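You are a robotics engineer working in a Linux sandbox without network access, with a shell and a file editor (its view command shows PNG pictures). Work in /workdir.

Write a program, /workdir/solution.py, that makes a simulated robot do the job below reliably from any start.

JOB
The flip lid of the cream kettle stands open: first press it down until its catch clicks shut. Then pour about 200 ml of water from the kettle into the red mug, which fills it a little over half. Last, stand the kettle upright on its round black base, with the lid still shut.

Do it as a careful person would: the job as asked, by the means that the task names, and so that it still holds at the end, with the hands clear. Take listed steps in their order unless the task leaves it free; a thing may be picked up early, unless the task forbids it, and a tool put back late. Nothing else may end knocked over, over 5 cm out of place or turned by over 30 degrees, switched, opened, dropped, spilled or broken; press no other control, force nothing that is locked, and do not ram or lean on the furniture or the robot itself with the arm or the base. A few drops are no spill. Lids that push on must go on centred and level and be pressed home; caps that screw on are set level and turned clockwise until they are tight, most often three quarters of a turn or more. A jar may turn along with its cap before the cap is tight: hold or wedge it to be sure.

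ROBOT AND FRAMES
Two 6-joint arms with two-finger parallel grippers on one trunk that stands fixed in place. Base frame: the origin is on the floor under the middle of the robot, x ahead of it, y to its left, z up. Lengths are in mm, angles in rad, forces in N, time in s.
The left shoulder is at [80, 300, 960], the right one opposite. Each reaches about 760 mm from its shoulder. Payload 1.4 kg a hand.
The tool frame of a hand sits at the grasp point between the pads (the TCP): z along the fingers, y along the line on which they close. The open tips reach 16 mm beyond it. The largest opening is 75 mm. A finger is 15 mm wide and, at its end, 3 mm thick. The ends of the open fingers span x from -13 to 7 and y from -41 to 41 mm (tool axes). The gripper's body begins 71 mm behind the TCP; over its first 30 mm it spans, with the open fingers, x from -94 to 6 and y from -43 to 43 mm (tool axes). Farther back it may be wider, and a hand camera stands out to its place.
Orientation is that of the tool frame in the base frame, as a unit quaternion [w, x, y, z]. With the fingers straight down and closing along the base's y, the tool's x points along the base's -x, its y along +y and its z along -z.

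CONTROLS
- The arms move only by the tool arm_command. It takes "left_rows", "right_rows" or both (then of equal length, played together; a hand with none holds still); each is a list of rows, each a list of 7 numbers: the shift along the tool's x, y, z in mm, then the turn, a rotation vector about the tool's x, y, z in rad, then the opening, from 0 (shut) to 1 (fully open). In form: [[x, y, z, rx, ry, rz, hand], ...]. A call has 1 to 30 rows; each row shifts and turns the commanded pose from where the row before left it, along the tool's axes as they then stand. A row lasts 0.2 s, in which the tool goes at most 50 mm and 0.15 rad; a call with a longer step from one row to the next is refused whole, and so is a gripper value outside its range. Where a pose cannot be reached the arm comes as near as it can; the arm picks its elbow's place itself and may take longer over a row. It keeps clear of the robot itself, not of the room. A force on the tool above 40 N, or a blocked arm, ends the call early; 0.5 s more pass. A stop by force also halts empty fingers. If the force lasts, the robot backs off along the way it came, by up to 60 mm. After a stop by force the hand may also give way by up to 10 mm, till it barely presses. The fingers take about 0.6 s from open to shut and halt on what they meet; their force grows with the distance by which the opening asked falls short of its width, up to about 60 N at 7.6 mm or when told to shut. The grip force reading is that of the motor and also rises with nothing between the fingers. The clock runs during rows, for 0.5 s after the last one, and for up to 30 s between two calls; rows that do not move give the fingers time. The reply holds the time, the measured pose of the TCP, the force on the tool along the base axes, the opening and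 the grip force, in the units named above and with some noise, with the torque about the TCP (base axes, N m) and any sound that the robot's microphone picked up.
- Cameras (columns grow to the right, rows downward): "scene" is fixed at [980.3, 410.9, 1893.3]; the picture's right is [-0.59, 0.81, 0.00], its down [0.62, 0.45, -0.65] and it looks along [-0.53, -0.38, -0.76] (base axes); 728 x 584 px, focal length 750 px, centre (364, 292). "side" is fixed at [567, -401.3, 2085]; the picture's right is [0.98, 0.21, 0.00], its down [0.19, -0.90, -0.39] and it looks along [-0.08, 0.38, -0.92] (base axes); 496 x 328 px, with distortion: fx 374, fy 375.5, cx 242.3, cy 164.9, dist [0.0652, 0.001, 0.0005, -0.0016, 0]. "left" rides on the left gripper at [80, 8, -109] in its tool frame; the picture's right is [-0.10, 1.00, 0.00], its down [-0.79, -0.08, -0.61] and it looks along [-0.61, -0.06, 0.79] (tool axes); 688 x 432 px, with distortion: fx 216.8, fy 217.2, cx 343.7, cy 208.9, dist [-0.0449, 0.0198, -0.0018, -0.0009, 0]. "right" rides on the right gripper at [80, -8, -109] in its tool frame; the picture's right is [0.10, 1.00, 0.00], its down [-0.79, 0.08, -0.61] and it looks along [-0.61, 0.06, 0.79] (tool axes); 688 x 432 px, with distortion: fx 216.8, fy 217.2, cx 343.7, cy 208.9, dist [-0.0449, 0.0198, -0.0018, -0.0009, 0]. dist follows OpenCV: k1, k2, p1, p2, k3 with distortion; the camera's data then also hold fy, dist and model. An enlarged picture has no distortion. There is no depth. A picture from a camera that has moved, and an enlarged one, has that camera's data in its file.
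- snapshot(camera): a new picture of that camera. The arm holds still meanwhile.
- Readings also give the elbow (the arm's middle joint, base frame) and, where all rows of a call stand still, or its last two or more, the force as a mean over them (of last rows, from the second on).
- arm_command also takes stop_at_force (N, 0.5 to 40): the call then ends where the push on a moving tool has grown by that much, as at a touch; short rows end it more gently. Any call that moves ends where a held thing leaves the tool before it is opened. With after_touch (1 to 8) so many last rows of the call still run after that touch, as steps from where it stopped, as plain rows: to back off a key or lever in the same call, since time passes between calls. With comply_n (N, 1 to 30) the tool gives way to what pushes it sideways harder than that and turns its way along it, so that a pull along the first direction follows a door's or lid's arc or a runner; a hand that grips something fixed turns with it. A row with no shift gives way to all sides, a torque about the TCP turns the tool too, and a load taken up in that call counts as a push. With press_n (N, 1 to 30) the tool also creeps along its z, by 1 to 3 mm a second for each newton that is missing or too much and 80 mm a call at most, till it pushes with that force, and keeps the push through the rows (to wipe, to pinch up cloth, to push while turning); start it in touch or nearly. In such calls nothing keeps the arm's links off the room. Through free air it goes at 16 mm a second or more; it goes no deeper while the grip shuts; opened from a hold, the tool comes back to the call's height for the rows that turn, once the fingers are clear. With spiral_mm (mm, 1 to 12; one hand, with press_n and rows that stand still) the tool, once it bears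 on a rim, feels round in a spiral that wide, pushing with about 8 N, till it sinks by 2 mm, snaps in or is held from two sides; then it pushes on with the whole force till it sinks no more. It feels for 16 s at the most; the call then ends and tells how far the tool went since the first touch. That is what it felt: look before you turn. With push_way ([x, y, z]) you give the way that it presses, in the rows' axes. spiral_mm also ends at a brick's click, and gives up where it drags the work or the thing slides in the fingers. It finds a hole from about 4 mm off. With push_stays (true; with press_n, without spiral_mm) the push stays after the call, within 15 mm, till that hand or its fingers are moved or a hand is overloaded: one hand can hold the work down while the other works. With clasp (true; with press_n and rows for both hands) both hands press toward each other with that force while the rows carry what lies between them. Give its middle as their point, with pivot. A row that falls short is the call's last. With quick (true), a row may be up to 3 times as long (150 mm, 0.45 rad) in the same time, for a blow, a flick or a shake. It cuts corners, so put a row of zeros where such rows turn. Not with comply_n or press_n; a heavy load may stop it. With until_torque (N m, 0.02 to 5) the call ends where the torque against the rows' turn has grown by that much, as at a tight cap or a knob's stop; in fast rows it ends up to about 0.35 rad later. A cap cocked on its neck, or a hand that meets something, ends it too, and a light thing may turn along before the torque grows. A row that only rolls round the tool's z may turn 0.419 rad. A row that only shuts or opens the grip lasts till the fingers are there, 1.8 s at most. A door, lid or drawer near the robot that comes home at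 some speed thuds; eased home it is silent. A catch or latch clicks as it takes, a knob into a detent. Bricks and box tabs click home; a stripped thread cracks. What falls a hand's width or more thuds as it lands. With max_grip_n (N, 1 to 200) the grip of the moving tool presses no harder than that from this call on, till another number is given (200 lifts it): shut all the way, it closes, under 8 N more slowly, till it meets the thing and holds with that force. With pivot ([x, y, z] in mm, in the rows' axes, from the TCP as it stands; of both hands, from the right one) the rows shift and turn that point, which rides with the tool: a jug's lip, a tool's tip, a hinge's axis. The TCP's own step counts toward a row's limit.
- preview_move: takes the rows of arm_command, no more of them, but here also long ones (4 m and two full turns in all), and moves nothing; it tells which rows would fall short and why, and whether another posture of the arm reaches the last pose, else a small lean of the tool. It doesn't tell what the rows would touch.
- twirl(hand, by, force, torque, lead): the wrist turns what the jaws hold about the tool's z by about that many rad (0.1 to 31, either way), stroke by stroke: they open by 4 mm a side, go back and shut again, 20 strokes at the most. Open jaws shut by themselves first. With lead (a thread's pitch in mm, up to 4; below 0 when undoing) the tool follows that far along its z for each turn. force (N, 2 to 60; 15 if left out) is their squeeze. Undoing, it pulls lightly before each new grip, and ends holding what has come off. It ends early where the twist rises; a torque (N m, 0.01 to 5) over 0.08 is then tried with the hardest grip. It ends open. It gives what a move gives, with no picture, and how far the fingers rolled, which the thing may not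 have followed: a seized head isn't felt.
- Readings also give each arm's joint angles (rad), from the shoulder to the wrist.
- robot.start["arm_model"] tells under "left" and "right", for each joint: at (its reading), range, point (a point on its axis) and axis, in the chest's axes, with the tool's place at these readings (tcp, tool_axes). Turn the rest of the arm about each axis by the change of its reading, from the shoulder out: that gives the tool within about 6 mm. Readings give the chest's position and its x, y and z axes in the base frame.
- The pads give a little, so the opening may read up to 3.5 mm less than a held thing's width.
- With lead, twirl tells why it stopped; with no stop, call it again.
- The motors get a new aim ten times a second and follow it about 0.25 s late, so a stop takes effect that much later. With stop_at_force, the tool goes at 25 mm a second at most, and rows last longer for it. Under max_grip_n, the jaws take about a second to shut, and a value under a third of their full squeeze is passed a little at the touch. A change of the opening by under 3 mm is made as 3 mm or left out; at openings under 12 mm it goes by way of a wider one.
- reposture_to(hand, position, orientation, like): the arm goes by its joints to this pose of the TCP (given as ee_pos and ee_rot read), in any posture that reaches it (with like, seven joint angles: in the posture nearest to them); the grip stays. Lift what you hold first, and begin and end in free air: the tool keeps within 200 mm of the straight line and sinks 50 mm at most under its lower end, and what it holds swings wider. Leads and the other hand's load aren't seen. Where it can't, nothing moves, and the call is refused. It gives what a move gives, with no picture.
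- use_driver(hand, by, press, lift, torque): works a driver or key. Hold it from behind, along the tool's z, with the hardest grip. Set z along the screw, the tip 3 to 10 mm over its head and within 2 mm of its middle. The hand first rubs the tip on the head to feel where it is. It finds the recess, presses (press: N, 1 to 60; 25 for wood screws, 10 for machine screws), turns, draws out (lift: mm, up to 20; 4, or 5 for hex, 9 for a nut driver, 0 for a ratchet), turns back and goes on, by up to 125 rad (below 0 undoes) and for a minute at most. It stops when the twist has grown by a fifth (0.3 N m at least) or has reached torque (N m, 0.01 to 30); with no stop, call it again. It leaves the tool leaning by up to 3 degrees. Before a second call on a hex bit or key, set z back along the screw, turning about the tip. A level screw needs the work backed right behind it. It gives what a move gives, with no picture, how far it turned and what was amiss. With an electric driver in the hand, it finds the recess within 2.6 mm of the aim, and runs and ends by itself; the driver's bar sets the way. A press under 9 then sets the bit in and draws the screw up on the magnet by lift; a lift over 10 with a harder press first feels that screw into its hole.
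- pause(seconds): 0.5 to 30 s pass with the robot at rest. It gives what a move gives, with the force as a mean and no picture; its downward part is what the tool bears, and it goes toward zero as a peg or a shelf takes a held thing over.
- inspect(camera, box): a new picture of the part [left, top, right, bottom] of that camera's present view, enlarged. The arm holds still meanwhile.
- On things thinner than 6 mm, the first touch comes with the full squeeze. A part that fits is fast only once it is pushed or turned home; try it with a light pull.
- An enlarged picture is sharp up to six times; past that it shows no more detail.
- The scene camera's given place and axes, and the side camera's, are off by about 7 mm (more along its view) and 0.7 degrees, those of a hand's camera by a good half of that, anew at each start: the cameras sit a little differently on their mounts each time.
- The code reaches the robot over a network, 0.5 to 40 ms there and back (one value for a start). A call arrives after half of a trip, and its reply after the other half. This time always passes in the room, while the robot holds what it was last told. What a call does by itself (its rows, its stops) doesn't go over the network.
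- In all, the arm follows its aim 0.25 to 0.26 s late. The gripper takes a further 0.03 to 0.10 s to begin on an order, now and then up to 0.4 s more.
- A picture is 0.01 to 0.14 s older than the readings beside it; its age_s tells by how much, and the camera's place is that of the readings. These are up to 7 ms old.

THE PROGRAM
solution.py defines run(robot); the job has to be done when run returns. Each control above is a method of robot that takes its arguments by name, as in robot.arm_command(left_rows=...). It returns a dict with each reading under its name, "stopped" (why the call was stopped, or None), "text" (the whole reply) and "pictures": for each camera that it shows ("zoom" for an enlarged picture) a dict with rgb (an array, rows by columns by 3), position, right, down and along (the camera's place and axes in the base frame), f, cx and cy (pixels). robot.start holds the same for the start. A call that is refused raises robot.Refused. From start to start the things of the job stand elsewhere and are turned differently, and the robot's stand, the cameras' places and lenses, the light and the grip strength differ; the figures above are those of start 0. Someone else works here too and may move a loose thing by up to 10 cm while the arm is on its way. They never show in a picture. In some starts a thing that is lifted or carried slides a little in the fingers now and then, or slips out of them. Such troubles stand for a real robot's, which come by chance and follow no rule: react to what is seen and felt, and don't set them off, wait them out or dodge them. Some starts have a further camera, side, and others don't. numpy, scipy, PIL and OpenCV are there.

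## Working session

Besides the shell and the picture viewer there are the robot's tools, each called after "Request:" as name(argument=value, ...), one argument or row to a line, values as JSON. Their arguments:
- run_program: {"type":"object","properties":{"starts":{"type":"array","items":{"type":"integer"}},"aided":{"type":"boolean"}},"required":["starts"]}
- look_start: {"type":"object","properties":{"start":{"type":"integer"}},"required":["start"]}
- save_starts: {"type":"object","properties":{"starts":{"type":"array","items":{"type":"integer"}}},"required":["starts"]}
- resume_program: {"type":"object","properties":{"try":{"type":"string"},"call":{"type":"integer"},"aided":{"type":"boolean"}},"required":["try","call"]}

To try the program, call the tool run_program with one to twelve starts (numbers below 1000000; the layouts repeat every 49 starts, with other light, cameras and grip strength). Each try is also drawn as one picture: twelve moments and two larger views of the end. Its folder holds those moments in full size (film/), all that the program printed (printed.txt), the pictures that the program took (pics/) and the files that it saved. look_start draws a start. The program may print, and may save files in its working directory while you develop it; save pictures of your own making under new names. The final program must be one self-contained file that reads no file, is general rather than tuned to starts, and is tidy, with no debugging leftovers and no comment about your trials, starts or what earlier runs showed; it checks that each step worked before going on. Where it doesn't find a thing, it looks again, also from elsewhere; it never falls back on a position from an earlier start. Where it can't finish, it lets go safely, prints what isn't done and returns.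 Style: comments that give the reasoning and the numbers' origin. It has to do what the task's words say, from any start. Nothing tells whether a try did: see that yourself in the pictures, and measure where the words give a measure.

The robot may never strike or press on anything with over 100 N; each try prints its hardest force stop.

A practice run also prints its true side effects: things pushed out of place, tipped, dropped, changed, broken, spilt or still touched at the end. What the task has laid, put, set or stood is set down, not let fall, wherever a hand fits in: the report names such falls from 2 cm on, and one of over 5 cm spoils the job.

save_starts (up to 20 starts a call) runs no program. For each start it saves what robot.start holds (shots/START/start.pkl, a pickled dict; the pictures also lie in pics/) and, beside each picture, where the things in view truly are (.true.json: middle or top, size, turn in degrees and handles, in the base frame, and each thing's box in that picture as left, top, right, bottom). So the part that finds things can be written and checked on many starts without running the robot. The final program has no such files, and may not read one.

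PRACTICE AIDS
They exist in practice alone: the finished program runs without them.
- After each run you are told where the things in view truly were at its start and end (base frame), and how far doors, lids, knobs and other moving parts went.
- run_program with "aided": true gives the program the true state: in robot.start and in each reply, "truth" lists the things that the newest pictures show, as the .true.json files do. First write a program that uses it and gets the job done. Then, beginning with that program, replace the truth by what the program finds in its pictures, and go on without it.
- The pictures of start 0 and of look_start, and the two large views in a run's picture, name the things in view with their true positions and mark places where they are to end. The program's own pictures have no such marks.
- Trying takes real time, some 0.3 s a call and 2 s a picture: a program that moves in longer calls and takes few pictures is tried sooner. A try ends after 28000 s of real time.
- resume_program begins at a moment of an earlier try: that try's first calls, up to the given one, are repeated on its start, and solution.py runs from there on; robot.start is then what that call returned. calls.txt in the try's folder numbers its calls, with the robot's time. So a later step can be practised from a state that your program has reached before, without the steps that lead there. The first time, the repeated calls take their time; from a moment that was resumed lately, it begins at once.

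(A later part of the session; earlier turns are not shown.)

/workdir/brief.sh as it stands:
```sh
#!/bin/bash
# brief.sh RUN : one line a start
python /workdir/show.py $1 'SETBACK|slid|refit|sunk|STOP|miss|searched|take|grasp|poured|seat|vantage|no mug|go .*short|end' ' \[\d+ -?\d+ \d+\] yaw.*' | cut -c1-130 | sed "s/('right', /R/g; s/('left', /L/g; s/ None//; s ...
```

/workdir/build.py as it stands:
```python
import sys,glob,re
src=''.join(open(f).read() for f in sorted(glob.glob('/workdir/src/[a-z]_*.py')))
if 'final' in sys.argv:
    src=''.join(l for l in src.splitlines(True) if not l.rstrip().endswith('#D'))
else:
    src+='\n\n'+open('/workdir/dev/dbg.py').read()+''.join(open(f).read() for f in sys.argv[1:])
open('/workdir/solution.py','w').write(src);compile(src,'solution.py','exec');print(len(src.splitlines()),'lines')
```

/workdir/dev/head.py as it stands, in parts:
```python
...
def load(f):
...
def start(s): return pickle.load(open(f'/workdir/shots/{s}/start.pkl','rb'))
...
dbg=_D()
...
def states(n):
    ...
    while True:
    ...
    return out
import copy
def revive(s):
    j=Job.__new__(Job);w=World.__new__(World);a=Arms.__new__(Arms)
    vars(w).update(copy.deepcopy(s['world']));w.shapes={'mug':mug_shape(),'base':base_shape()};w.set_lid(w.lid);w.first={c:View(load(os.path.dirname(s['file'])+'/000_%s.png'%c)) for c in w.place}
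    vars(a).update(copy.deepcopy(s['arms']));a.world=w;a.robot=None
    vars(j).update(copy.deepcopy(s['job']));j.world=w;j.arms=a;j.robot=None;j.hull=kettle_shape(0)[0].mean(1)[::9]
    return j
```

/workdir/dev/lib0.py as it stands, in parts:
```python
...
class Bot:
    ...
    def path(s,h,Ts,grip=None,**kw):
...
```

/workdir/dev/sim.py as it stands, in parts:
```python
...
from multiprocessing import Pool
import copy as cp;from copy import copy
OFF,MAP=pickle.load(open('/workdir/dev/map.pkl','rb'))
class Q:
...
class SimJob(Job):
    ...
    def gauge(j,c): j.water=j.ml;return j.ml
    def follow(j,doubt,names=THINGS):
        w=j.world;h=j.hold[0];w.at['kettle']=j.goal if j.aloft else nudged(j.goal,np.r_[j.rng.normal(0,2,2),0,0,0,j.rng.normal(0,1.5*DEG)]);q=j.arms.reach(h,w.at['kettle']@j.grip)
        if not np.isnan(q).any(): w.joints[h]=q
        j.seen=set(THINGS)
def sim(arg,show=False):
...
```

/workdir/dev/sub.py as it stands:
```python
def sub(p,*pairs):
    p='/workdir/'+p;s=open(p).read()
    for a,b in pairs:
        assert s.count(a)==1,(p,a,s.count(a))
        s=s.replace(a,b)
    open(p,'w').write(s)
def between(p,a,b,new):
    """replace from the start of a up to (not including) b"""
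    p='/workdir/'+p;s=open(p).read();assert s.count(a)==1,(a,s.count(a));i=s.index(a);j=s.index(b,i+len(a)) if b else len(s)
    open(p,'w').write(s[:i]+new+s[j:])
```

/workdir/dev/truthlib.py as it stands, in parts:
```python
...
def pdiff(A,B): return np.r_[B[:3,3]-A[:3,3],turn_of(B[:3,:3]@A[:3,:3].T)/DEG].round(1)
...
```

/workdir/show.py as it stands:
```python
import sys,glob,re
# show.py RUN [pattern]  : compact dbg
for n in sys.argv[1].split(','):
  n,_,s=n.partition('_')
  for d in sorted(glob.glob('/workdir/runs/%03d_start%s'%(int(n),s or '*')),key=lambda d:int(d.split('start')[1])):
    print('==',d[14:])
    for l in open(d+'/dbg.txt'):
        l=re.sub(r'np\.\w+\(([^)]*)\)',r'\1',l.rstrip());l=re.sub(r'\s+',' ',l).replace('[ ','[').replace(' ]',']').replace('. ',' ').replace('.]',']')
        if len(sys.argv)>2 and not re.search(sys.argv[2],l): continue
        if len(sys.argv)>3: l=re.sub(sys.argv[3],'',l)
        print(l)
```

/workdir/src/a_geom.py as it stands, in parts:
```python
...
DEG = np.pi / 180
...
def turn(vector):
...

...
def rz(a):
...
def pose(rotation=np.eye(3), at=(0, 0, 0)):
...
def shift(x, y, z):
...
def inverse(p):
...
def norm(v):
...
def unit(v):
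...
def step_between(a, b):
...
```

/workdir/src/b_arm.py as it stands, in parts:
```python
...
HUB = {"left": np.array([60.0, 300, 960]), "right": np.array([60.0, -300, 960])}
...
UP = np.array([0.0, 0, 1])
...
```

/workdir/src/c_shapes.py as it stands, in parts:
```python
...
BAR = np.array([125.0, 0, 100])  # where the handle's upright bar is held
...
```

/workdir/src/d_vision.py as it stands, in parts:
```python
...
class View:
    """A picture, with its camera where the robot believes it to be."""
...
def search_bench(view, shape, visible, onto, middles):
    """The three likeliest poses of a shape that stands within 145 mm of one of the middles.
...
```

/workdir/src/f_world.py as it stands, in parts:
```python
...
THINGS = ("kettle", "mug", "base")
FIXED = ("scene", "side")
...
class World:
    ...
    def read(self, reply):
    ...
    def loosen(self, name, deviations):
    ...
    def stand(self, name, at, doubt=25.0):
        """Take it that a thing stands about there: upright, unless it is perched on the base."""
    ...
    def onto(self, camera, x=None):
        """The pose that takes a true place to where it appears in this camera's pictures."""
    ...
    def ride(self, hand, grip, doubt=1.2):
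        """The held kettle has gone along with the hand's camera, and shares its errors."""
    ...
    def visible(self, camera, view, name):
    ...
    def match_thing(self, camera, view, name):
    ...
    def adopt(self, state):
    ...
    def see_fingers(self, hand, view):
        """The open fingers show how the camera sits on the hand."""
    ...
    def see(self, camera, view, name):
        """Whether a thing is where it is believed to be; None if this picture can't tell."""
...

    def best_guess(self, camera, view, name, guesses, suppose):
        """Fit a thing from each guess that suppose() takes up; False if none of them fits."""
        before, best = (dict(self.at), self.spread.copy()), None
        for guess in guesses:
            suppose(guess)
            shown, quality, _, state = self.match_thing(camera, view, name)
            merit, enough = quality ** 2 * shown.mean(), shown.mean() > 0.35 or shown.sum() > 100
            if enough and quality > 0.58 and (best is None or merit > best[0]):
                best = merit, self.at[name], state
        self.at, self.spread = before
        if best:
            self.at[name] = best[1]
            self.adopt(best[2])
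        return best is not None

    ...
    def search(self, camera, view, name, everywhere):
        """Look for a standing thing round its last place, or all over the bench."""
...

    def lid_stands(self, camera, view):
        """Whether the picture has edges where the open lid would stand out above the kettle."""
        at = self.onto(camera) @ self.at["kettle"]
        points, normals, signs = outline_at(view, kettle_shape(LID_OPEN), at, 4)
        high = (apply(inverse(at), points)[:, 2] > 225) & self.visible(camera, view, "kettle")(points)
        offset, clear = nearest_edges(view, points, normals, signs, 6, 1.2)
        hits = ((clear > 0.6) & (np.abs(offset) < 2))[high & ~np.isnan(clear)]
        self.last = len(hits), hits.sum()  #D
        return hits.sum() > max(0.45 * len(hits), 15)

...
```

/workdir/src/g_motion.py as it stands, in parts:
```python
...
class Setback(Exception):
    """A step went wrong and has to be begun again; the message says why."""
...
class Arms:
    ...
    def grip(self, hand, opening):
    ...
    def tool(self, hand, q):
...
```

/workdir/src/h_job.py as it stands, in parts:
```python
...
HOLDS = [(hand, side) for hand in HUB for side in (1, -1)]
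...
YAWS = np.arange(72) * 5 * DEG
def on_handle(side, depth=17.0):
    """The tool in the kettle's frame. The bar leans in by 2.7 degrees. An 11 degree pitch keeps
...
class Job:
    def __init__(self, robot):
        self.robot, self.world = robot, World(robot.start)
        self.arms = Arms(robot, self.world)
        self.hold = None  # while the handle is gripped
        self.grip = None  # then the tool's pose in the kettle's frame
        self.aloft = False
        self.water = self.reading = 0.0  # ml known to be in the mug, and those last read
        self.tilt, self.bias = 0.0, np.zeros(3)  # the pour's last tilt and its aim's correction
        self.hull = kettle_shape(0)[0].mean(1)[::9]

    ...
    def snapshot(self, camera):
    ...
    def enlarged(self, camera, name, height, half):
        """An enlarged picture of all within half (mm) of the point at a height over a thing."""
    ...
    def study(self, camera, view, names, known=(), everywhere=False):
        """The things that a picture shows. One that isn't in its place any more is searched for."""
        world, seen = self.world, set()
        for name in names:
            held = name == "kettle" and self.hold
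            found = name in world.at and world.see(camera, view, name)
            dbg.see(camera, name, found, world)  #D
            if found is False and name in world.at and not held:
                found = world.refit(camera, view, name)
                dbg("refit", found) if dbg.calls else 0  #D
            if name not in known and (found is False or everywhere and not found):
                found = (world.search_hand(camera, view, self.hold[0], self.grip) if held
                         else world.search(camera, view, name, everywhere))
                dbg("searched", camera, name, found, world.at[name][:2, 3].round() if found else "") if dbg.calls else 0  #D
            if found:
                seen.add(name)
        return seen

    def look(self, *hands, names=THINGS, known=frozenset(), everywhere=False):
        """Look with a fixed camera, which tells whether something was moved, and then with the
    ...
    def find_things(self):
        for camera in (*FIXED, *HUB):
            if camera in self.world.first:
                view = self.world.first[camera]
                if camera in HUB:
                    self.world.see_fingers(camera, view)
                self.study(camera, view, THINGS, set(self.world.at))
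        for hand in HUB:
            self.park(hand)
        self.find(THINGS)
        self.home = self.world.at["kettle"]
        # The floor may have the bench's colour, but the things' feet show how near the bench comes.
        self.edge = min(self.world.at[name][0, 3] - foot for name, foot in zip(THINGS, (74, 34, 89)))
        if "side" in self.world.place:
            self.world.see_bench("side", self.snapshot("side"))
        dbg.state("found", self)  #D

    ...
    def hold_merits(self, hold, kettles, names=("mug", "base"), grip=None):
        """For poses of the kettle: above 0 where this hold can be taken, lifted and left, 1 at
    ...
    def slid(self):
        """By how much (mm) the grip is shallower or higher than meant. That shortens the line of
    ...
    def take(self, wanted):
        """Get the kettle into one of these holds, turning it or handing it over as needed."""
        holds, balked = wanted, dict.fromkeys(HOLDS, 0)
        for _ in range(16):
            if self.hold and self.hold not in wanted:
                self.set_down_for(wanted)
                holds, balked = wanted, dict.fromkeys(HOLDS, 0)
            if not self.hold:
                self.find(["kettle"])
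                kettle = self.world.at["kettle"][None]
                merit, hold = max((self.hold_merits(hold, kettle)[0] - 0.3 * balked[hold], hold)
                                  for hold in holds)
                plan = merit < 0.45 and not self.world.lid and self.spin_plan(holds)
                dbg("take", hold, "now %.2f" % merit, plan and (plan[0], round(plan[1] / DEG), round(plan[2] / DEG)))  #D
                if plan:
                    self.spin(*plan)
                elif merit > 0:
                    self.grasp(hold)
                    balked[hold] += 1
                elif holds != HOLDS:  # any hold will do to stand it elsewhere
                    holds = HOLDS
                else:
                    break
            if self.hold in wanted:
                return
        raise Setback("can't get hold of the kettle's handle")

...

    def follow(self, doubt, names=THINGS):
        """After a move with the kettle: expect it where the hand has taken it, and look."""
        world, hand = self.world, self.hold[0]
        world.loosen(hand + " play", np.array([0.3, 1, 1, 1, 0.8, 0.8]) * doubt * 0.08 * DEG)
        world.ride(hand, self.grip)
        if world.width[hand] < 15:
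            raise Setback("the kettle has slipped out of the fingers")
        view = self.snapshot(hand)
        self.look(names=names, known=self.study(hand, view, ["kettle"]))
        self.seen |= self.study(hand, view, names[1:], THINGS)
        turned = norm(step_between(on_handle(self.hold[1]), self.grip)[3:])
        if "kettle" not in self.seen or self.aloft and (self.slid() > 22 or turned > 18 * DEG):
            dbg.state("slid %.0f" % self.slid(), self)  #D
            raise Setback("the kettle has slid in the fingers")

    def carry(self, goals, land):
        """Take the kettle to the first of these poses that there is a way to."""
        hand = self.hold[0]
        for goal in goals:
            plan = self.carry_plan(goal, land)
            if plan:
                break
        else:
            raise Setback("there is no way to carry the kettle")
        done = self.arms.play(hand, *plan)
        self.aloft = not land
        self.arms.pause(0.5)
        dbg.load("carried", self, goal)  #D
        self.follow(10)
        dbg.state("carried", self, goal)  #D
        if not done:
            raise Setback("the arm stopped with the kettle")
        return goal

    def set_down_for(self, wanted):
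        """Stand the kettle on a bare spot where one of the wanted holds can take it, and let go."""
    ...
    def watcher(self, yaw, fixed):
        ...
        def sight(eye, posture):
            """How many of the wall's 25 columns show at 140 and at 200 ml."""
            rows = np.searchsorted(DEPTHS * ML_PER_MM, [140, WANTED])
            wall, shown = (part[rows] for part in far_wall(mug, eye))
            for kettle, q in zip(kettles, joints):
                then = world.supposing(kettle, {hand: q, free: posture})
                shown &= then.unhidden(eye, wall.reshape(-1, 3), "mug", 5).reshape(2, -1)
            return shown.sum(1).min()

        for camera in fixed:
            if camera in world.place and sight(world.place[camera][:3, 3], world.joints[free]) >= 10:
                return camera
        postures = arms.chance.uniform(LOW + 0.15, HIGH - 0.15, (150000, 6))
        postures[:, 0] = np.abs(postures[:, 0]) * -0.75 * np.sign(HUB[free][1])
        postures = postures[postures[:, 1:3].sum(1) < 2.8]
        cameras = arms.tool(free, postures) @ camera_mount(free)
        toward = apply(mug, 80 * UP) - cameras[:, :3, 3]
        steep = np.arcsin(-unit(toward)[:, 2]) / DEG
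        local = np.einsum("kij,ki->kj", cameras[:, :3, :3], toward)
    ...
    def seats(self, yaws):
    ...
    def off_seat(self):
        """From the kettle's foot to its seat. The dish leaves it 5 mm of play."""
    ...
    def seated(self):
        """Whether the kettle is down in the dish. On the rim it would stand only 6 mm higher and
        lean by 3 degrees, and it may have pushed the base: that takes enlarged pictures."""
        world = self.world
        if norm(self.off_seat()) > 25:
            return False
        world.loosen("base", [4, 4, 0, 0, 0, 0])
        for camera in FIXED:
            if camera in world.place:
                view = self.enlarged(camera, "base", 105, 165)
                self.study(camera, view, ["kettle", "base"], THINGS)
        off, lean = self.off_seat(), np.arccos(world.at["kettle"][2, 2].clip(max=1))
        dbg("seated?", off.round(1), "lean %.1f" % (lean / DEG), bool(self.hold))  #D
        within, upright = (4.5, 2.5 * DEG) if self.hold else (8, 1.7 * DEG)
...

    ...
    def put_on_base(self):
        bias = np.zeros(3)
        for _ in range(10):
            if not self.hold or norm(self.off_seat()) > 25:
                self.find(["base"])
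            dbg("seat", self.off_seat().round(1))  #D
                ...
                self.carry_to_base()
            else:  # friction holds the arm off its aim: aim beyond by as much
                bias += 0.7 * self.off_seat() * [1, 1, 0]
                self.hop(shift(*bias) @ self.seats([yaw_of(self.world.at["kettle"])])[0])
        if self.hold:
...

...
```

View /workdir/v/a.png

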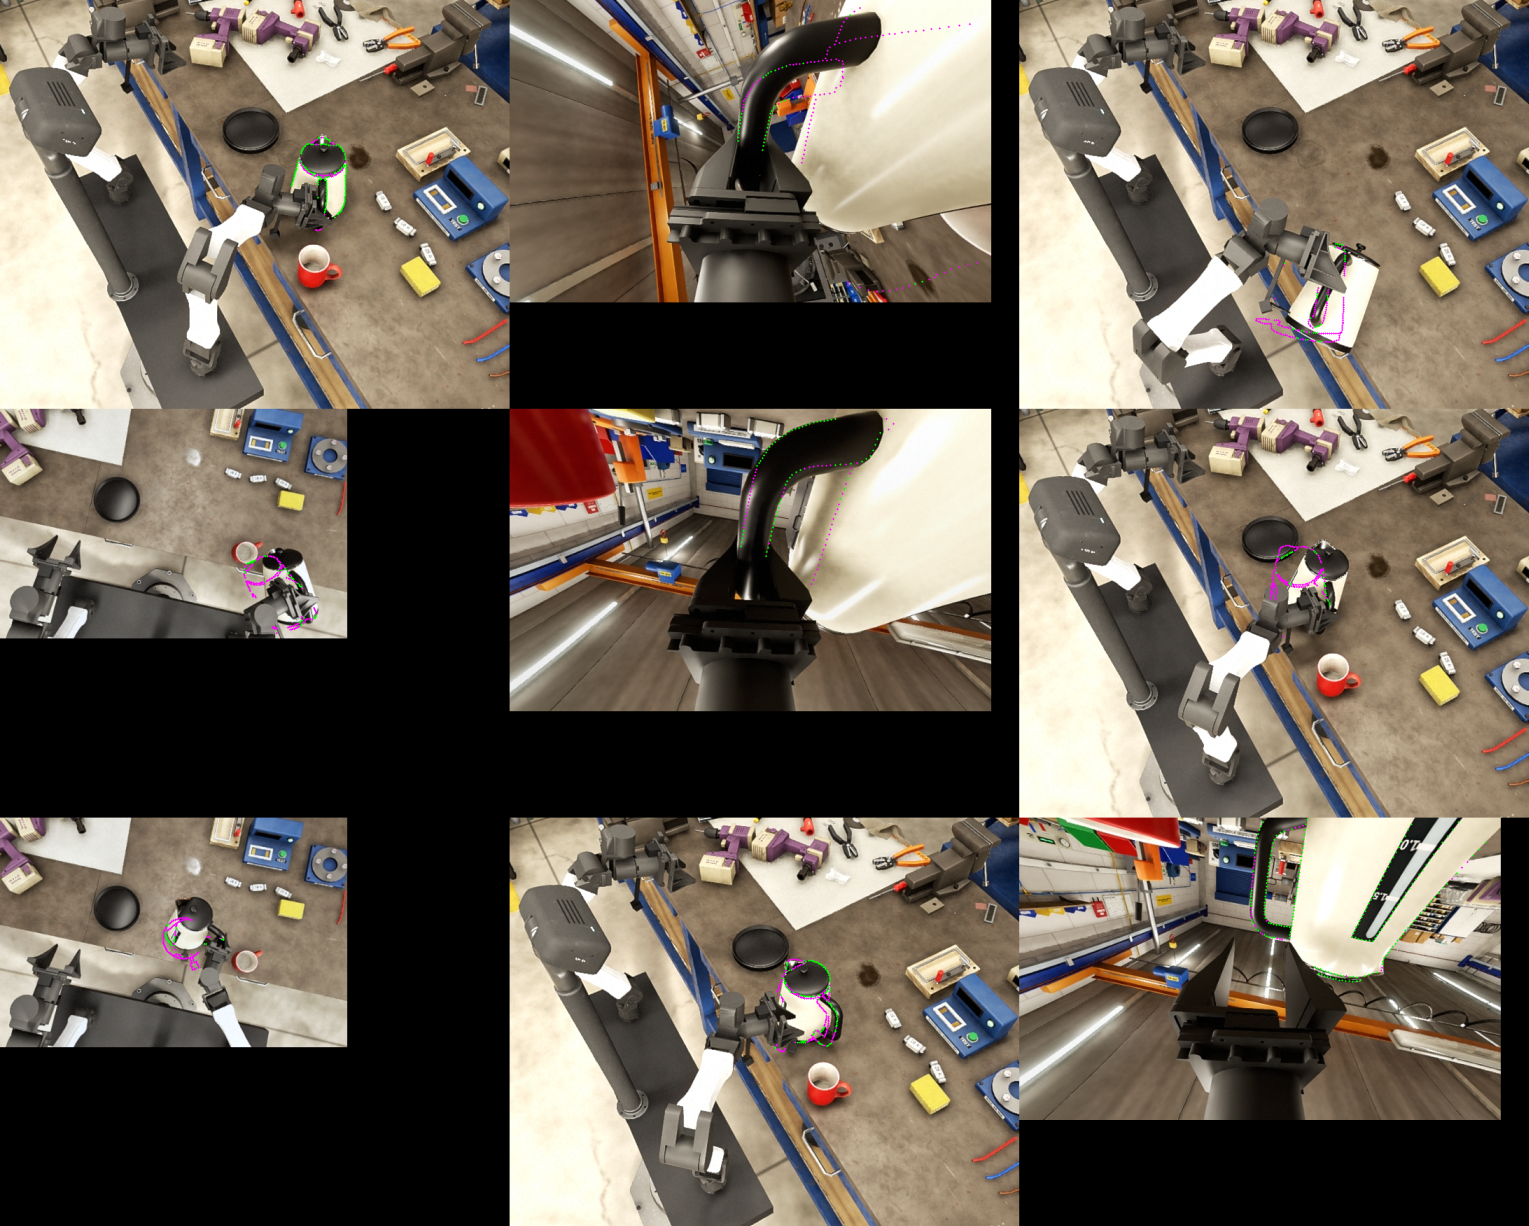

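```bash
cd /workdir && grep -l "searched \(right\|left\) kettle" runs/*/dbg.txt | paste -sd' '; cat > dev/slides.py <<'E'
exec(open('dev/head.py').read())
from multiprocessing import Pool
import re
def events():
    out=[]
    for f in sorted(glob.glob('runs/*/dbg.txt')):
        d=os.path.dirname(f);n='%d_%s'%(int(d[5:8]),d.split('start')[1])
        if int(d[5:8])<26: continue
        calls=[int(l.split()[0]) for l in open(f) if re.search('searched (right|left) kettle',l)]
        if not calls: continue
        S=states(n)
        for c in calls:
            i=[i for i,s in enumerate(S) if s['calls']==c-1]
            if not i or not S[i[0]]['job']['hold']: continue
            i=i[0];ss=[S[i]]+[s for s in S[i+1:i+3] if s['camera'] in FIXED and s['calls']<=c+1 and s['kind']=='snapshot']
            out.append((n,c,ss))
    return out
def thorough(e):
    n,c,ss=e;j=revive(ss[0]);w=j.world;hand=j.hold[0];V=[(s['camera'],View(load(s['file']))) for s in ss];V=V[1:]+V[:1]
    at,x,sp=dict(w.at),w.x.copy(),w.spread.copy();best=None;grip=j.grip
    outward = unit(grip[:3, 2] * [1, 1, 0])
    for slide in (0,16,32,48):
      for swing in (0,-15,15,30):
        w.at,w.x,w.spread=dict(at),x.copy(),sp.copy()
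        w.ride(hand,pose(rz(swing * DEG), BAR + slide * (UP - 0.45 * outward)) @ shift(*-BAR) @ grip,6)
        q=[]
        for cam,v in V:
            shown,quality,sur,state=w.match_thing(cam,v,'kettle');q.append(quality)
            if quality>0.4: w.adopt(state)
        if best is None or sum(q)>best[0]: best=sum(q),np.round(q,2),inverse(w.at['kettle'])@w.tool(hand),w.at['kettle']
    return n,c,j.hold,j.aloft,pdiff(on_handle(j.hold[1]),j.grip),best[1],pdiff(on_handle(j.hold[1]),best[2]),best[3],w.width[hand]
if __name__=='__main__':
    E=events();R=[]
    with Pool(2) as p:
        for r in p.imap(thorough,E): print(*r[:7],r[8],flush=True);R.append(r)
    pickle.dump((E,R),open('dev/slides.pkl','wb'))
E
time OMP_NUM_THREADS=1 python dev/slides.py
```

```text
runs/030_start18/dbg.txt runs/030_start20/dbg.txt runs/030_start8/dbg.txt runs/032_start21/dbg.txt runs/032_start25/dbg.txt runs/032_start8/dbg.txt runs/035_start31/dbg.txt runs/035_start36/dbg.txt runs/036_start34/dbg.txt runs/036_start50/dbg.txt runs/037_start65/dbg.txt runs/037_start69/dbg.txt
30_18 74 ('right', 1) True [-0.5  2.3 -6.4 -0.7 -0.8 -0.4] [0.22 0.36 0.57] [-29.9  28.7  35.1  -3.8  -8.7  -5.2] 0.0
30_20 160 ('right', 1) False [-0.9  5.2 -1.2  0.2 -1.5  0.5] [0.55 0.53] [-3.   7.5  4.2  3.6  1.6  7.5] 19.0
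30_8 70 ('right', 1) True [-1.5  3.2 -0.3  0.1 -0.9 -0. ] [0.77 0.77 0.85] [ -3.1 -21.4  45.8   4.4  -1.4  18.5] 22.8
30_8 76 ('right', 1) False [-1.5  3.2 -0.3  0.1 -0.9 -0. ] [0.75 0.71 0.81] [ -1.7 -23.8  49.    4.4  -0.7  18.7] 22.8
30_8 292 ('left', 1) False [-2.4  3.6  1.4 -0.  -1.4  0.7] [0.67 0.8  0.82] [-2.2 -5.6 23.3  4.8 -0.7  0.1] 21.7
32_21 189 ('left', 1) False [-0.7  1.8  0.5  0.2 -0.4 -0.3] [0.82 0.86] [-6.   0.8 20.8 12.   0.2 13.3] 20.6
32_25 220 ('right', 1) False [-3.4  5.9 -1.2  0.1 -1.7  2.7] [0.71 0.92] [-3.4 10.4  6.8  2.2 -0.9  4.1] 19.8
32_8 69 ('right', 1) True [-1.7  3.9 -3.7 -0.3  0.1  0.4] [0.75 0.76 0.65] [  1.6   1.8 -15.2   0.3  -0.8  -0.2] 20.4
32_8 234 ('left', -1) False [-1.  -3.1 -3.3  0.3 -0.2 -0.1] [0.67 0.9 ] [-3.4 19.7 34.8 -5.9 -0.7 10.1] 22.9
35_31 261 ('left', 1) False [-1.3  3.3  1.6 -0.  -0.5  0.7] [0.68 0.82] [-8.2 -0.  26.2 11.   0.9 19.9] 20.8
35_36 85 ('right', 1) True [-0.5  2.  -1.2 -0.1 -0.6 -0.1] [0.67 0.83] [ -1.  -12.9  34.3   9.1  -0.5   8.2] 22.0
35_36 405 ('left', -1) False [-1.3 -4.1 -2.2  0.  -0.4 -0.2] [0.76 0.83] [-4.5 -3.  20.4 -6.4 -0.7 -4.9] 20.5
36_34 172 ('right', 1) False [-1.4  4.8 -2.6 -0.2 -1.3  0.7] [0.73 0.81 0.85] [-6.2 16.4  9.1  8.4 -0.1  7.8] 19.0
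36_50 55 ('right', 1) True [ 0.3  2.9 -6.7 -0.3 -1.   0.1] [0.73 0.83 0.79] [-4.   1.3 18.6 17.3  1.  13.2] 20.5
37_65 76 ('right', 1) True [-2.4  3.8 -0.5  0.1 -0.7  1.2] [0.74 0.83 0.75] [-7.5  4.1 25.6 15.9  0.6 11.7] 20.7
37_69 215 ('right', 1) False [-4.7 11.9 11.9 10.2 -0.7  7.5] [0.57 0.6 ] [-4.8 -3.1 13.1 14.5 -0.8  4.4] 18.8
real	1m29.368s
user	2m48.216s
sys	0m3.120s
```

```bash
cd /workdir && cp -r src dev/src_037 && python - <<'E'
import sys;sys.path.insert(0,'dev')
from sub import sub,between
import inspect;print(inspect.getsource(between))
between('src/f_world.py','    def best_guess(','    def lid_stands(','''    def best_guess(self, views, name, guesses, suppose, will_do=np.inf):
        """Fit a thing from each guess that suppose() takes up, in one picture after the other.

        False if none of them fits. A quality that will do ends the search."""
        before = best = self.at, self.x, self.spread
        most = 0
        for guess in guesses:
            self.at, self.x, self.spread = map(copy, before)
            suppose(guess)
            shown, hits = np.zeros(0, bool), 0
            for camera, view in views.items():
                more, quality, _, state = self.match_thing(camera, view, name)
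                shown, hits = np.r_[shown, more], hits + quality * more.sum()
                if quality > 0.4:
                    self.adopt(state)
            quality = hits / max(shown.sum(), 1)
            merit, enough = quality ** 2 * shown.mean(), shown.mean() > 0.35 or shown.sum() > 100
            if enough and quality > 0.58 and merit > most:
                most, best = merit, (self.at, self.x, self.spread)
                if quality > will_do:
                    break
        self.at, self.x, self.spread = best
        return most > 0

    def refit(self, camera, view, name):
        """Fit a standing thing afresh, in case it was nudged or an earlier fit misled."""
        return self.best_guess({camera: view}, name, [self.at[name]],
                               lambda at: self.stand(name, at, 12))

    def search(self, camera, view, name, everywhere):
        """Look for a standing thing round its last place, or all over the bench."""
        middles = list(product((425, 715), (-435, -145, 145, 435)))
        if name in self.at and not everywhere:
            middles = [self.at[name][:2, 3]]
        guesses = search_bench(view, self.shapes[name], self.visible(camera, view, name),
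                               self.onto(camera), middles)
        return self.best_guess({camera: view}, name, guesses, lambda at: self.stand(name, at))

    def search_hand(self, views, hold, grip):
        """Look for a kettle that has slid in the fingers. It goes down its bar and outward along
        the finger's sloping back, and swings in under the hand."""
        (hand, side), outward = hold, unit(grip[:3, 2] * [1, 1, 0])
        grips = [pose(turn(side * swing * DEG * np.array([1, 0, 1])),
                      BAR + slide * (UP - 0.45 * outward)) @ shift(*-BAR) @ grip
                 for slide in (8, 24, 40, -8) for swing in (6, 15, -3)]
        return self.best_guess(views, "kettle", grips, lambda g: self.ride(hand, g, 6), 0.72)

''')
sub('src/h_job.py',
('''            held = name == "kettle" and self.hold
            found = name in world.at and world.see(camera, view, name)
            dbg.see(camera, name, found, world)  #D
            if found is False and name in world.at and not held:
                found = world.refit(camera, view, name)
                dbg("refit", found) if dbg.calls else 0  #D
            if name not in known and (found is False or everywhere and not found):
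                found = (world.search_hand(camera, view, self.hold[0], self.grip) if held
                         else world.search(camera, view, name, everywhere))
                dbg("searched", camera, name, found, world.at[name][:2, 3].round() if found else "") if dbg.calls else 0  #D
''','''            found = name in world.at and world.see(camera, view, name)
            dbg.see(camera, name, found, world)  #D
            if found is False and not (name == "kettle" and self.hold):
                found = name in world.at and world.refit(camera, view, name)
                dbg("refit", found) if dbg.calls else 0  #D
                if not found and name not in known:
                    found = world.search(camera, view, name, everywhere)
                    dbg("searched", camera, name, found, world.at[name][:2, 3].round() if found else "") if dbg.calls else 0  #D
'''),
('world.loosen("base", [4, 4, 0, 0, 0, 0])','world.loosen("base", [1.5, 1.5, 0, 0, 0, 0])'))
between('src/h_job.py','    def follow(','    def carry(self','''    def follow(self, doubt):
        """After a move with the kettle: expect it where the hand has taken it, and look."""
        world, hand = self.world, self.hold[0]
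        world.loosen(hand + " play", np.array([0.3, 1, 1, 1, 0.8, 0.8]) * doubt * 0.08 * DEG)
        world.ride(hand, self.grip)
        if world.width[hand] < 15:
            raise Setback("the kettle has slipped out of the fingers")
        view = self.snapshot(hand)
        views = {camera: self.snapshot(camera) for camera in self.fixed}
        # The hand's camera sees only the handle and one flank, so the fixed ones have a say.
        found = world.see(hand, view, "kettle")
        says = [world.see(camera, views[camera], "kettle") for camera in views]
        if not found or False in says and not any(says):
            dbg("doubt", found, says)  #D
            found = world.search_hand({**views, hand: view}, self.hold, self.grip) or found
            dbg("searched", hand, "kettle", found)  #D
        self.grip = inverse(world.at["kettle"]) @ world.tool(hand)
        turned = norm(step_between(on_handle(self.hold[1]), self.grip)[3:])
        if not found or self.aloft and (self.slid() > 22 or turned > 18 * DEG):
            dbg.state("slid %.0f" % self.slid(), self)  #D
            raise Setback("the kettle has slid in the fingers")

''')
E
grep -n "follow(\|self.seen\|FIXED" src/h_job.py
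```

```text
def between(p,a,b,new):
    """replace from the start of a up to (not including) b"""
    p='/workdir/'+p;s=open(p).read();assert s.count(a)==1,(a,s.count(a));i=s.index(a);j=s.index(b,i+len(a)) if b else len(s)
    open(p,'w').write(s[:i]+new+s[j:])

82:        for camera in (*FIXED, *hands):
89:        self.seen = seen | known
90:        if self.hold and "kettle" in self.seen:
95:        for camera in (*FIXED, *HUB):
116:        missing = sorted(set(names) - self.seen)
122:                missing = sorted(set(missing) - self.seen)
144:        return seen and "kettle" in self.seen and self.unmoved(before)
461:    def follow(self, doubt):
496:        self.follow(10)
619:            self.follow(3, ["kettle"])
647:            self.follow(5)
652:        for fixed in [FIXED] * 3 + [()] * 2:  # if a fixed camera won't do, a hand's has to
675:        for camera in FIXED:
729:        self.follow(5)
```

```bash
cd /workdir && python - <<'E'
import sys;sys.path.insert(0,'dev')
from sub import sub,between
sub('src/h_job.py',
('def follow(self, doubt):','def follow(self, doubt, others=("mug", "base")):'),
('''        view = self.snapshot(hand)
        views = {camera: self.snapshot(camera) for camera in self.fixed}
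        # The hand's camera sees only the handle and one flank, so the fixed ones have a say.
        found = world.see(hand, view, "kettle")
        says = [world.see(camera, views[camera], "kettle") for camera in views]
''','''        own = self.snapshot(hand)
        views = {camera: self.snapshot(camera) for camera in self.fixed}
        # The hand's camera sees only the handle and one flank, so the fixed ones have a say.
        found = world.see(hand, own, "kettle")
        says = [world.see(camera, view, "kettle") for camera, view in views.items()]
'''),
('{**views, hand: view}','{**views, hand: own}'),
('''            raise Setback("the kettle has slid in the fingers")

''','''            raise Setback("the kettle has slid in the fingers")
        seen = set()
        for camera, view in views.items():
            seen |= self.study(camera, view, others, seen)
        self.study(hand, own, others, others)

'''),
('self.follow(3, ["kettle"])','self.follow(3, ())'),
('''        self.hold = None  # while''','''        self.fixed = [camera for camera in FIXED if camera in self.world.place]
        self.hold = None  # while'''),
('''        for camera in (*FIXED, *hands):
            if camera in self.world.place and (camera in HUB or seen != set(names)):
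''','''        for camera in (*self.fixed, *hands):
            if camera in HUB or seen != set(names):
'''),
('''        for camera in (*FIXED, *HUB):
            if camera in self.world.first:
                view = self.world.first[camera]
                if camera in HUB:
                    self.world.see_fingers(camera, view)
                self.study(camera, view, THINGS, set(self.world.at))
''','''        for camera in (*self.fixed, *HUB):
            view = self.world.first[camera]
            if camera in HUB:
                self.world.see_fingers(camera, view)
            self.study(camera, view, THINGS, set(self.world.at))
'''),
('if "side" in self.world.place:','if "side" in self.fixed:'),
('if camera in world.place and sight(','if sight('),
('[FIXED] * 3 + [()] * 2','[self.fixed] * 3 + [()] * 2'),
('''        for camera in FIXED:
            if camera in world.place:
                view = self.enlarged(camera, "base", 105, 165)
                self.study(camera, view, ["kettle", "base"], THINGS)
''','''        for camera in self.fixed:
            self.study(camera, self.enlarged(camera, "base", 105, 165), ["kettle", "base"], THINGS)
'''),
('''        bias = np.zeros(3)
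        for _ in range(10):
''','''        bias, hops = np.zeros(3), 0
        for _ in range(10):
'''),
('''            else:  # friction holds the arm off its aim: aim beyond by as much
                bias += 0.7 * self.off_seat() * [1, 1, 0]
''','''            elif hops >= 4 and norm(self.off_seat()) < 10:
                break  # each hop loosens the grip, and a kettle left free shows best how it stands
            else:  # friction holds the arm off its aim: aim beyond by as much
                bias, hops = bias + 0.7 * self.off_seat() * [1, 1, 0], hops + 1
'''))
E
cat > t.py <<'E'
exec(open('dev/head.py').read())
E,R=pickle.load(open('dev/slides.pkl','rb'))
for (n,c,ss),r in zip(E,R):
    j=revive(ss[0]);w=j.world;hand=j.hold[0];V=[(s['camera'],View(load(s['file']))) for s in ss];V=dict(V[1:]+V[:1])
    t=time.process_time();ok=w.search_hand(V,j.hold,j.grip)
    print(n,c,len(V),ok,'%.1fs'%(time.process_time()-t),pdiff(r[7],w.at['kettle']),pdiff(on_handle(j.hold[1]),inverse(w.at['kettle'])@w.tool(hand)))
E
OMP_NUM_THREADS=1 python t.py
```

```text
Traceback (most recent call last):
  File "/workdir/t.py", line 5, in <module>
    t=time.process_time();ok=w.search_hand(V,j.hold,j.grip)
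                             ~~~~~~~~~~~~~^^^^^^^^^^^^^^^^^
  File "<string>", line 234, in search_hand
  File "<string>", line 196, in best_guess
TypeError: 'module' object is not callable. Did you mean: 'copy.copy(...)'?
```

```bash
cd /workdir && sed -i 's/^import copy$/from copy import deepcopy/; s/copy\.deepcopy/deepcopy/g' dev/head.py && sed -i "s/j.hull=kettle_shape(0)\[0\].mean(1)\[::9\]/j.hull=kettle_shape(0)[0].mean(1)[::9];j.fixed=[c for c in FIXED if c in w.place]/" dev/head.py && OMP_NUM_THREADS=1 python t.py
```

```text
30_18 74 3 False 10.6s [ 2.6 31.1 30.7 -6.3 -2.7 -6.9] [-0.5  2.3 -6.4 -0.7 -0.8 -0.4]
30_20 160 2 True 0.5s [-26.   -0.8   3.7  -0.1   8.    0.3] [-4.1 11.5 10.9 10.  -0.8  6.6]
30_8 70 3 True 3.2s [-0.7  1.1  1.   0.1  0.3 -0.1] [ -2.3 -21.7  44.9   5.   -0.9  18.2]
30_8 76 3 True 4.1s [-0.3 -0.8  0.8 -0.4  0.  -0.1] [ -2.7 -22.5  48.2   5.   -0.5  18.9]
30_8 292 3 True 0.8s [ 0.1  0.6 -0.9 -0.1  0.1 -0.3] [-2.3 -5.  23.2  4.4 -0.9  1.2]
32_21 189 2 True 0.5s [ 0.2 -0.1  1.  -0.1  0.1  0.1] [-6.3  0.9 21.1 12.4  0.2 13.2]
32_25 220 2 True 0.5s [-0.1 -0.2  0.5  0.1  0.2 -0.3] [-3.6 10.3  7.1  2.5 -0.8  4.4]
32_8 69 3 True 0.7s [-0.   0.1  0.1  0.  -0.  -0. ] [  1.6   1.7 -15.1   0.4  -0.7  -0.2]
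32_8 234 2 True 1.5s [ 0.1  0.5 -0.4 -0.  -0.1  1.3] [-3.9 17.3 34.2 -5.2 -0.9  8.7]
35_31 261 2 True 1.0s [ 0.2 -0.6  1.   0.3 -0.   0. ] [-8.1 -0.2 26.5 11.6  0.9 19.7]
35_36 85 2 True 4.1s [ 1.2 -2.7  1.6 -0.5  0.4  1. ] [ -0.5 -13.9  34.4   8.2  -0.6   7.9]
35_36 405 2 True 0.6s [ 0.  -0.   0.2  0.   0.1 -0. ] [-4.7 -3.2 20.4 -6.6 -0.8 -5. ]
36_34 172 3 True 0.7s [ 0.1  0.2  0.8  0.   0.  -0.1] [-6.4 16.7  9.1  8.6 -0.1  7.9]
36_50 55 3 True 0.8s [ 2.8  1.   0.8  0.3 -1.   0.5] [-4.5  1.7 18.8 17.2  0.8 13.3]
37_65 76 3 True 0.8s [-0.2  0.4  0.2  0.1  0.1 -0.1] [-7.5  4.2 25.6 16.2  0.7 11.7]
37_69 215 2 True 2.0s [ 0.3 -0.2  1.4 -0.7 -0.  -7.6] [-8.6 12.7 13.7 15.   0.6 12. ]
```

```bash
cd /workdir && grep -c . /dev/null; grep "searched \(scene\|side\)" runs/*/dbg.txt | cut -c1-120 | tail -20; python - <<'E'
import sys;sys.path.insert(0,'dev')
from sub import sub
sub('dev/sim.py',('def follow(j,doubt,names=THINGS):','def follow(j,doubt,names=THINGS):'),('import copy as cp;from copy import copy\n','')) 
E
OMP_NUM_THREADS=1 python dev/sim.py one 37 37 0 2>&1 | cut -c1-260 | grep -v "approach\|pinch\|let go" | sed -n '14,24p;$p' ;  OMP_NUM_THREADS=1 python dev/sim.py one 37 37 0 2>&1 | tail -2 | head -1
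```

```text
0
runs/030_start8/dbg.txt:54 65s searched scene mug False 
runs/030_start8/dbg.txt:55 65s searched side mug False 
runs/030_start8/dbg.txt:59 73s searched scene mug False 
runs/030_start8/dbg.txt:60 73s searched side mug False 
runs/030_start8/dbg.txt:64 83s searched scene mug False 
runs/030_start8/dbg.txt:65 83s searched side mug False 
runs/030_start8/dbg.txt:71 99s searched scene kettle False 
runs/030_start8/dbg.txt:72 99s searched side kettle False 
runs/030_start8/dbg.txt:297 272s searched scene base True [742.  99.]
runs/032_start21/dbg.txt:48 57s searched scene mug False 
runs/032_start8/dbg.txt:53 62s searched scene mug False 
runs/032_start8/dbg.txt:54 62s searched side mug False 
runs/032_start8/dbg.txt:58 71s searched scene mug False 
runs/032_start8/dbg.txt:59 71s searched side mug False 
runs/032_start8/dbg.txt:63 80s searched scene mug False 
runs/032_start8/dbg.txt:64 80s searched side mug False 
runs/035_start36/dbg.txt:133 150s searched scene kettle True [564. -55.]
runs/037_start68/dbg.txt:77 88s searched scene mug False 
runs/037_start68/dbg.txt:78 88s searched side mug True [ 435. -205.]
runs/037_start68/dbg.txt:229 192s searched scene mug True [ 433. -204.]
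spun [509. -73. 930.] yaw -8.9 tilt -
take ('right', 1) now -36.16 None
take ('right', 1) now -36.16 ('right', -20, 95)
spun [509. -73. 930.] yaw 81.1 tilt -
take ('right', -1) now 0.99 False
go right spread 0.3 short 0 [[40.0, 124.0], [32.0, 45.0]]
grasp w 21.0 slid -3 [509. -73. 930.] yaw 81.1 tilt -
set down 35 [0.84] [-0.44]
carried [507. -69. 930.] yaw 102.2 tilt 
take ('right', 1) now -36.16 ('right', 85, -115)
go right spread 0.3 short 0 [[30.0, 44.0], [39.0, 98.0]]
((37, 37, 0), 2, {'grasp': 9, 'spin': 16, 'carry': 8, 'look': 210}, ["can't get hold of the kettle's handle", 'there is no way to carry the kettle', 'there is no way to carry the kettle'], np.float64(33.46686302370291), 8.993569374084473)
{'kettle': ([541.0, -21.0], 91), 'mug': ([491.0, -204.0], -69), 'base': ([499.0, 203.0], 145)} 33.46686302370291 91
```

Request:
save_starts(
  starts=[981,985,990,1003,1012,4903,4911,4920,49005,49017,49030,490002,490021,490036,980011,980025],
)

```text
shots/981: start.pkl, pics/000_scene.true.json, pics/000_right.true.json, pics/000_left.true.json, pics/000_side.true.json
shots/985: start.pkl, pics/000_scene.true.json, pics/000_right.true.json, pics/000_left.true.json, pics/000_side.true.json
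shots/990: start.pkl, pics/000_scene.true.json, pics/000_right.true.json, pics/000_left.true.json, pics/000_side.true.json
shots/1003: start.pkl, pics/000_scene.true.json, pics/000_right.true.json, pics/000_left.true.json, pics/000_side.true.json
shots/1012: start.pkl, pics/000_scene.true.json, pics/000_right.true.json, pics/000_left.true.json, pics/000_side.true.json
shots/4903: start.pkl, pics/000_scene.true.json, pics/000_right.true.json, pics/000_left.true.json, pics/000_side.true.json
shots/4911: start.pkl, pics/000_scene.true.json, pics/000_right.true.json, pics/000_left.true.json, pics/000_side.true.json
shots/4920: start.pkl, pics/000_scene.true.json, pics/000_right.true.json, pics/000_left.true.json, pics/000_side.true.json
shots/49005: start.pkl, pics/000_scene.true.json, pics/000_right.true.json, pics/000_left.true.json, pics/000_side.true.json
shots/49017: start.pkl, pics/000_scene.true.json, pics/000_right.true.json, pics/000_left.true.json, pics/000_side.true.json
shots/49030: start.pkl, pics/000_scene.true.json, pics/000_right.true.json, pics/000_left.true.json, pics/000_side.true.json
shots/490002: start.pkl, pics/000_scene.true.json, pics/000_right.true.json, pics/000_left.true.json, pics/000_side.true.json
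shots/490021: start.pkl, pics/000_scene.true.json, pics/000_right.true.json, pics/000_left.true.json, pics/000_side.true.json
shots/490036: start.pkl, pics/000_scene.true.json, pics/000_right.true.json, pics/000_left.true.json, pics/000_side.true.json
shots/980011: start.pkl, pics/000_scene.true.json, pics/000_right.true.json, pics/000_left.true.json, pics/000_side.true.json
shots/980025: start.pkl, pics/000_scene.true.json, pics/000_right.true.json, pics/000_left.true.json, pics/000_side.true.json
```

```bash
cd /workdir && python - <<'E'
import sys;sys.path.insert(0,'dev')
from sub import sub
sub('src/h_job.py',
('''        holds, balked = wanted, dict.fromkeys(HOLDS, 0)
        for _ in range(16):
            if self.hold and self.hold not in wanted:
                self.set_down_for(wanted)
''','''        holds, balked, unused = wanted, dict.fromkeys(HOLDS, 0), HOLDS
        for _ in range(16):
            if self.hold and self.hold not in wanted:
                unused = [hold for hold in unused if hold != self.hold]
                self.set_down_for(wanted)
'''),
('''                elif holds != HOLDS:  # any hold will do to stand it elsewhere
                    holds = HOLDS
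''','''                elif holds != HOLDS:  # any hold will do to stand it elsewhere, best a fresh one
                    holds = unused if holds is wanted else HOLDS
'''))
E
OMP_NUM_THREADS=1 python dev/sim.py one 37 37 0 2>&1 | cut -c1-200 | grep -v "approach\|pinch\|let go" | tail -32
```

```text
set down 35 [0.84] [-0.44]
carried [507. -69. 930.] yaw 102.2 tilt 
take ('right', 1) now -36.16 ('left', 5, -95)
spun [507. -69. 930.] yaw 11.6 tilt -
take ('right', 1) now -36.16 ('left', -65, -25)
spun [507. -69. 930.] yaw -9.6 tilt -
take ('right', 1) now -36.16 None
take ('right', 1) now -36.16 ('left', -90, 95)
spun [507. -69. 930.] yaw 83.5 tilt -
take ('right', 1) now -36.16 ('left', -75, 80)
spun [507. -69. 930.] yaw 161.9 tilt 
take ('left', 1) now -0.68 ('left', -80, 35)
spun [507. -69. 930.] yaw -166.9 tilt
take ('left', 1) now 0.98 False
grasp w 21.0 slid -3 [507. -69. 930.] yaw -166.9 tilt
set down 38 [0.88] [0.8]
carried [569.  19. 930.] yaw -114.0 tilt
take ('right', 1) now 0.86 False
grasp w 21.0 slid -3 [569.  19. 930.] yaw -114.0 tilt
pour 0.127 230.0
carried [ 351. -370. 1084.] yaw -130.0 t
pour 0.127 -130.0
poured scene 203 0 [ 351. -370. 1061.] yaw -130.0 t
seat [ 147.8  572.3 -114.5]
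base {('left', 1): np.float64(0.99), ('left', -1): np.float64(1.0), ('right', 1): np.float64(0.99), ('right', -1): np.float64(0.98)}
carried [501. 201. 946.] yaw -90.2 tilt 
seat [-1.8  2.   0. ]
seated? [-1.8  2.   0. ] lean 0.0 True
end [-1.8  2.   0. ] [501. 201. 946.] yaw -90.2 tilt 
seated? [-1.8  2.   0. ] lean 0.0 False
{'kettle': ([541.0, -21.0], 91), 'mug': ([491.0, -204.0], -69), 'base': ([499.0, 203.0], 145)} 25.97928424516062 60
((37, 37, 0), 0, {'grasp': 4, 'spin': 9, 'carry': 5, 'look': 109}, [], np.float64(25.97928424516062), 5.734979629516602)
```

```bash
cd /workdir && cat > dev/y.py <<'E'
# test harness: no side camera, and wrong beliefs in place of things moved by someone else
_Job=Job
class Job(_Job):
    NOSIDE=True;MOVES={'lid','grasp','mug','base'}
    def __init__(s,robot):
        if s.NOSIDE: robot.start={**robot.start,'pictures':{k:v for k,v in robot.start['pictures'].items() if k!='side'}}
        s.rng=np.random.default_rng(int(abs(robot.start['right_ee_pos'][1])*10));s.todo=set(s.MOVES)
        _Job.__init__(s,robot)
    def mislead(s,tag,name):
        if tag not in s.todo: return
        s.todo.discard(tag);w=s.world;T=w.at[name];R=dict(kettle=85,mug=50,base=90)
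        for _ in range(500):
            a=s.rng.uniform(0,7);d=s.rng.uniform(55,100)*np.array([np.cos(a),np.sin(a),0]);p=T[:3,3]+d
            if p[0]-R[name]>s.edge and p[0]<(620 if name!='base' else 680) and all(norm((p-w.at[o][:3,3])[:2])>R[name]+R[o]+45 for o in THINGS if o!=name and not(o=='kettle' and s.aloft)):
                w.at[name]=shift(*d)@T;dbg('MISLED',tag,name,d.round());return
    def lid_plans(s): s.mislead('lid','kettle');return _Job.lid_plans(s)
    def grasp(s,h): s.mislead('grasp','kettle');return _Job.grasp(s,h)
    def find(s,names):
        _Job.find(s,names)
        if s.hold and list(names)==['mug']: s.mislead('mug','mug')
    def carry_to_base(s):
        if s.hold and (not s.aloft or s.hold_merits(s.hold,s.seats(YAWS),['mug']).max()>0.9): s.mislead('base','base')
        return _Job.carry_to_base(s)
E
sed -i "s/'SETBACK|slid/'MISLED|doubt|SETBACK|slid/" brief.sh; python build.py dev/y.py
```

```text
1816 lines
```

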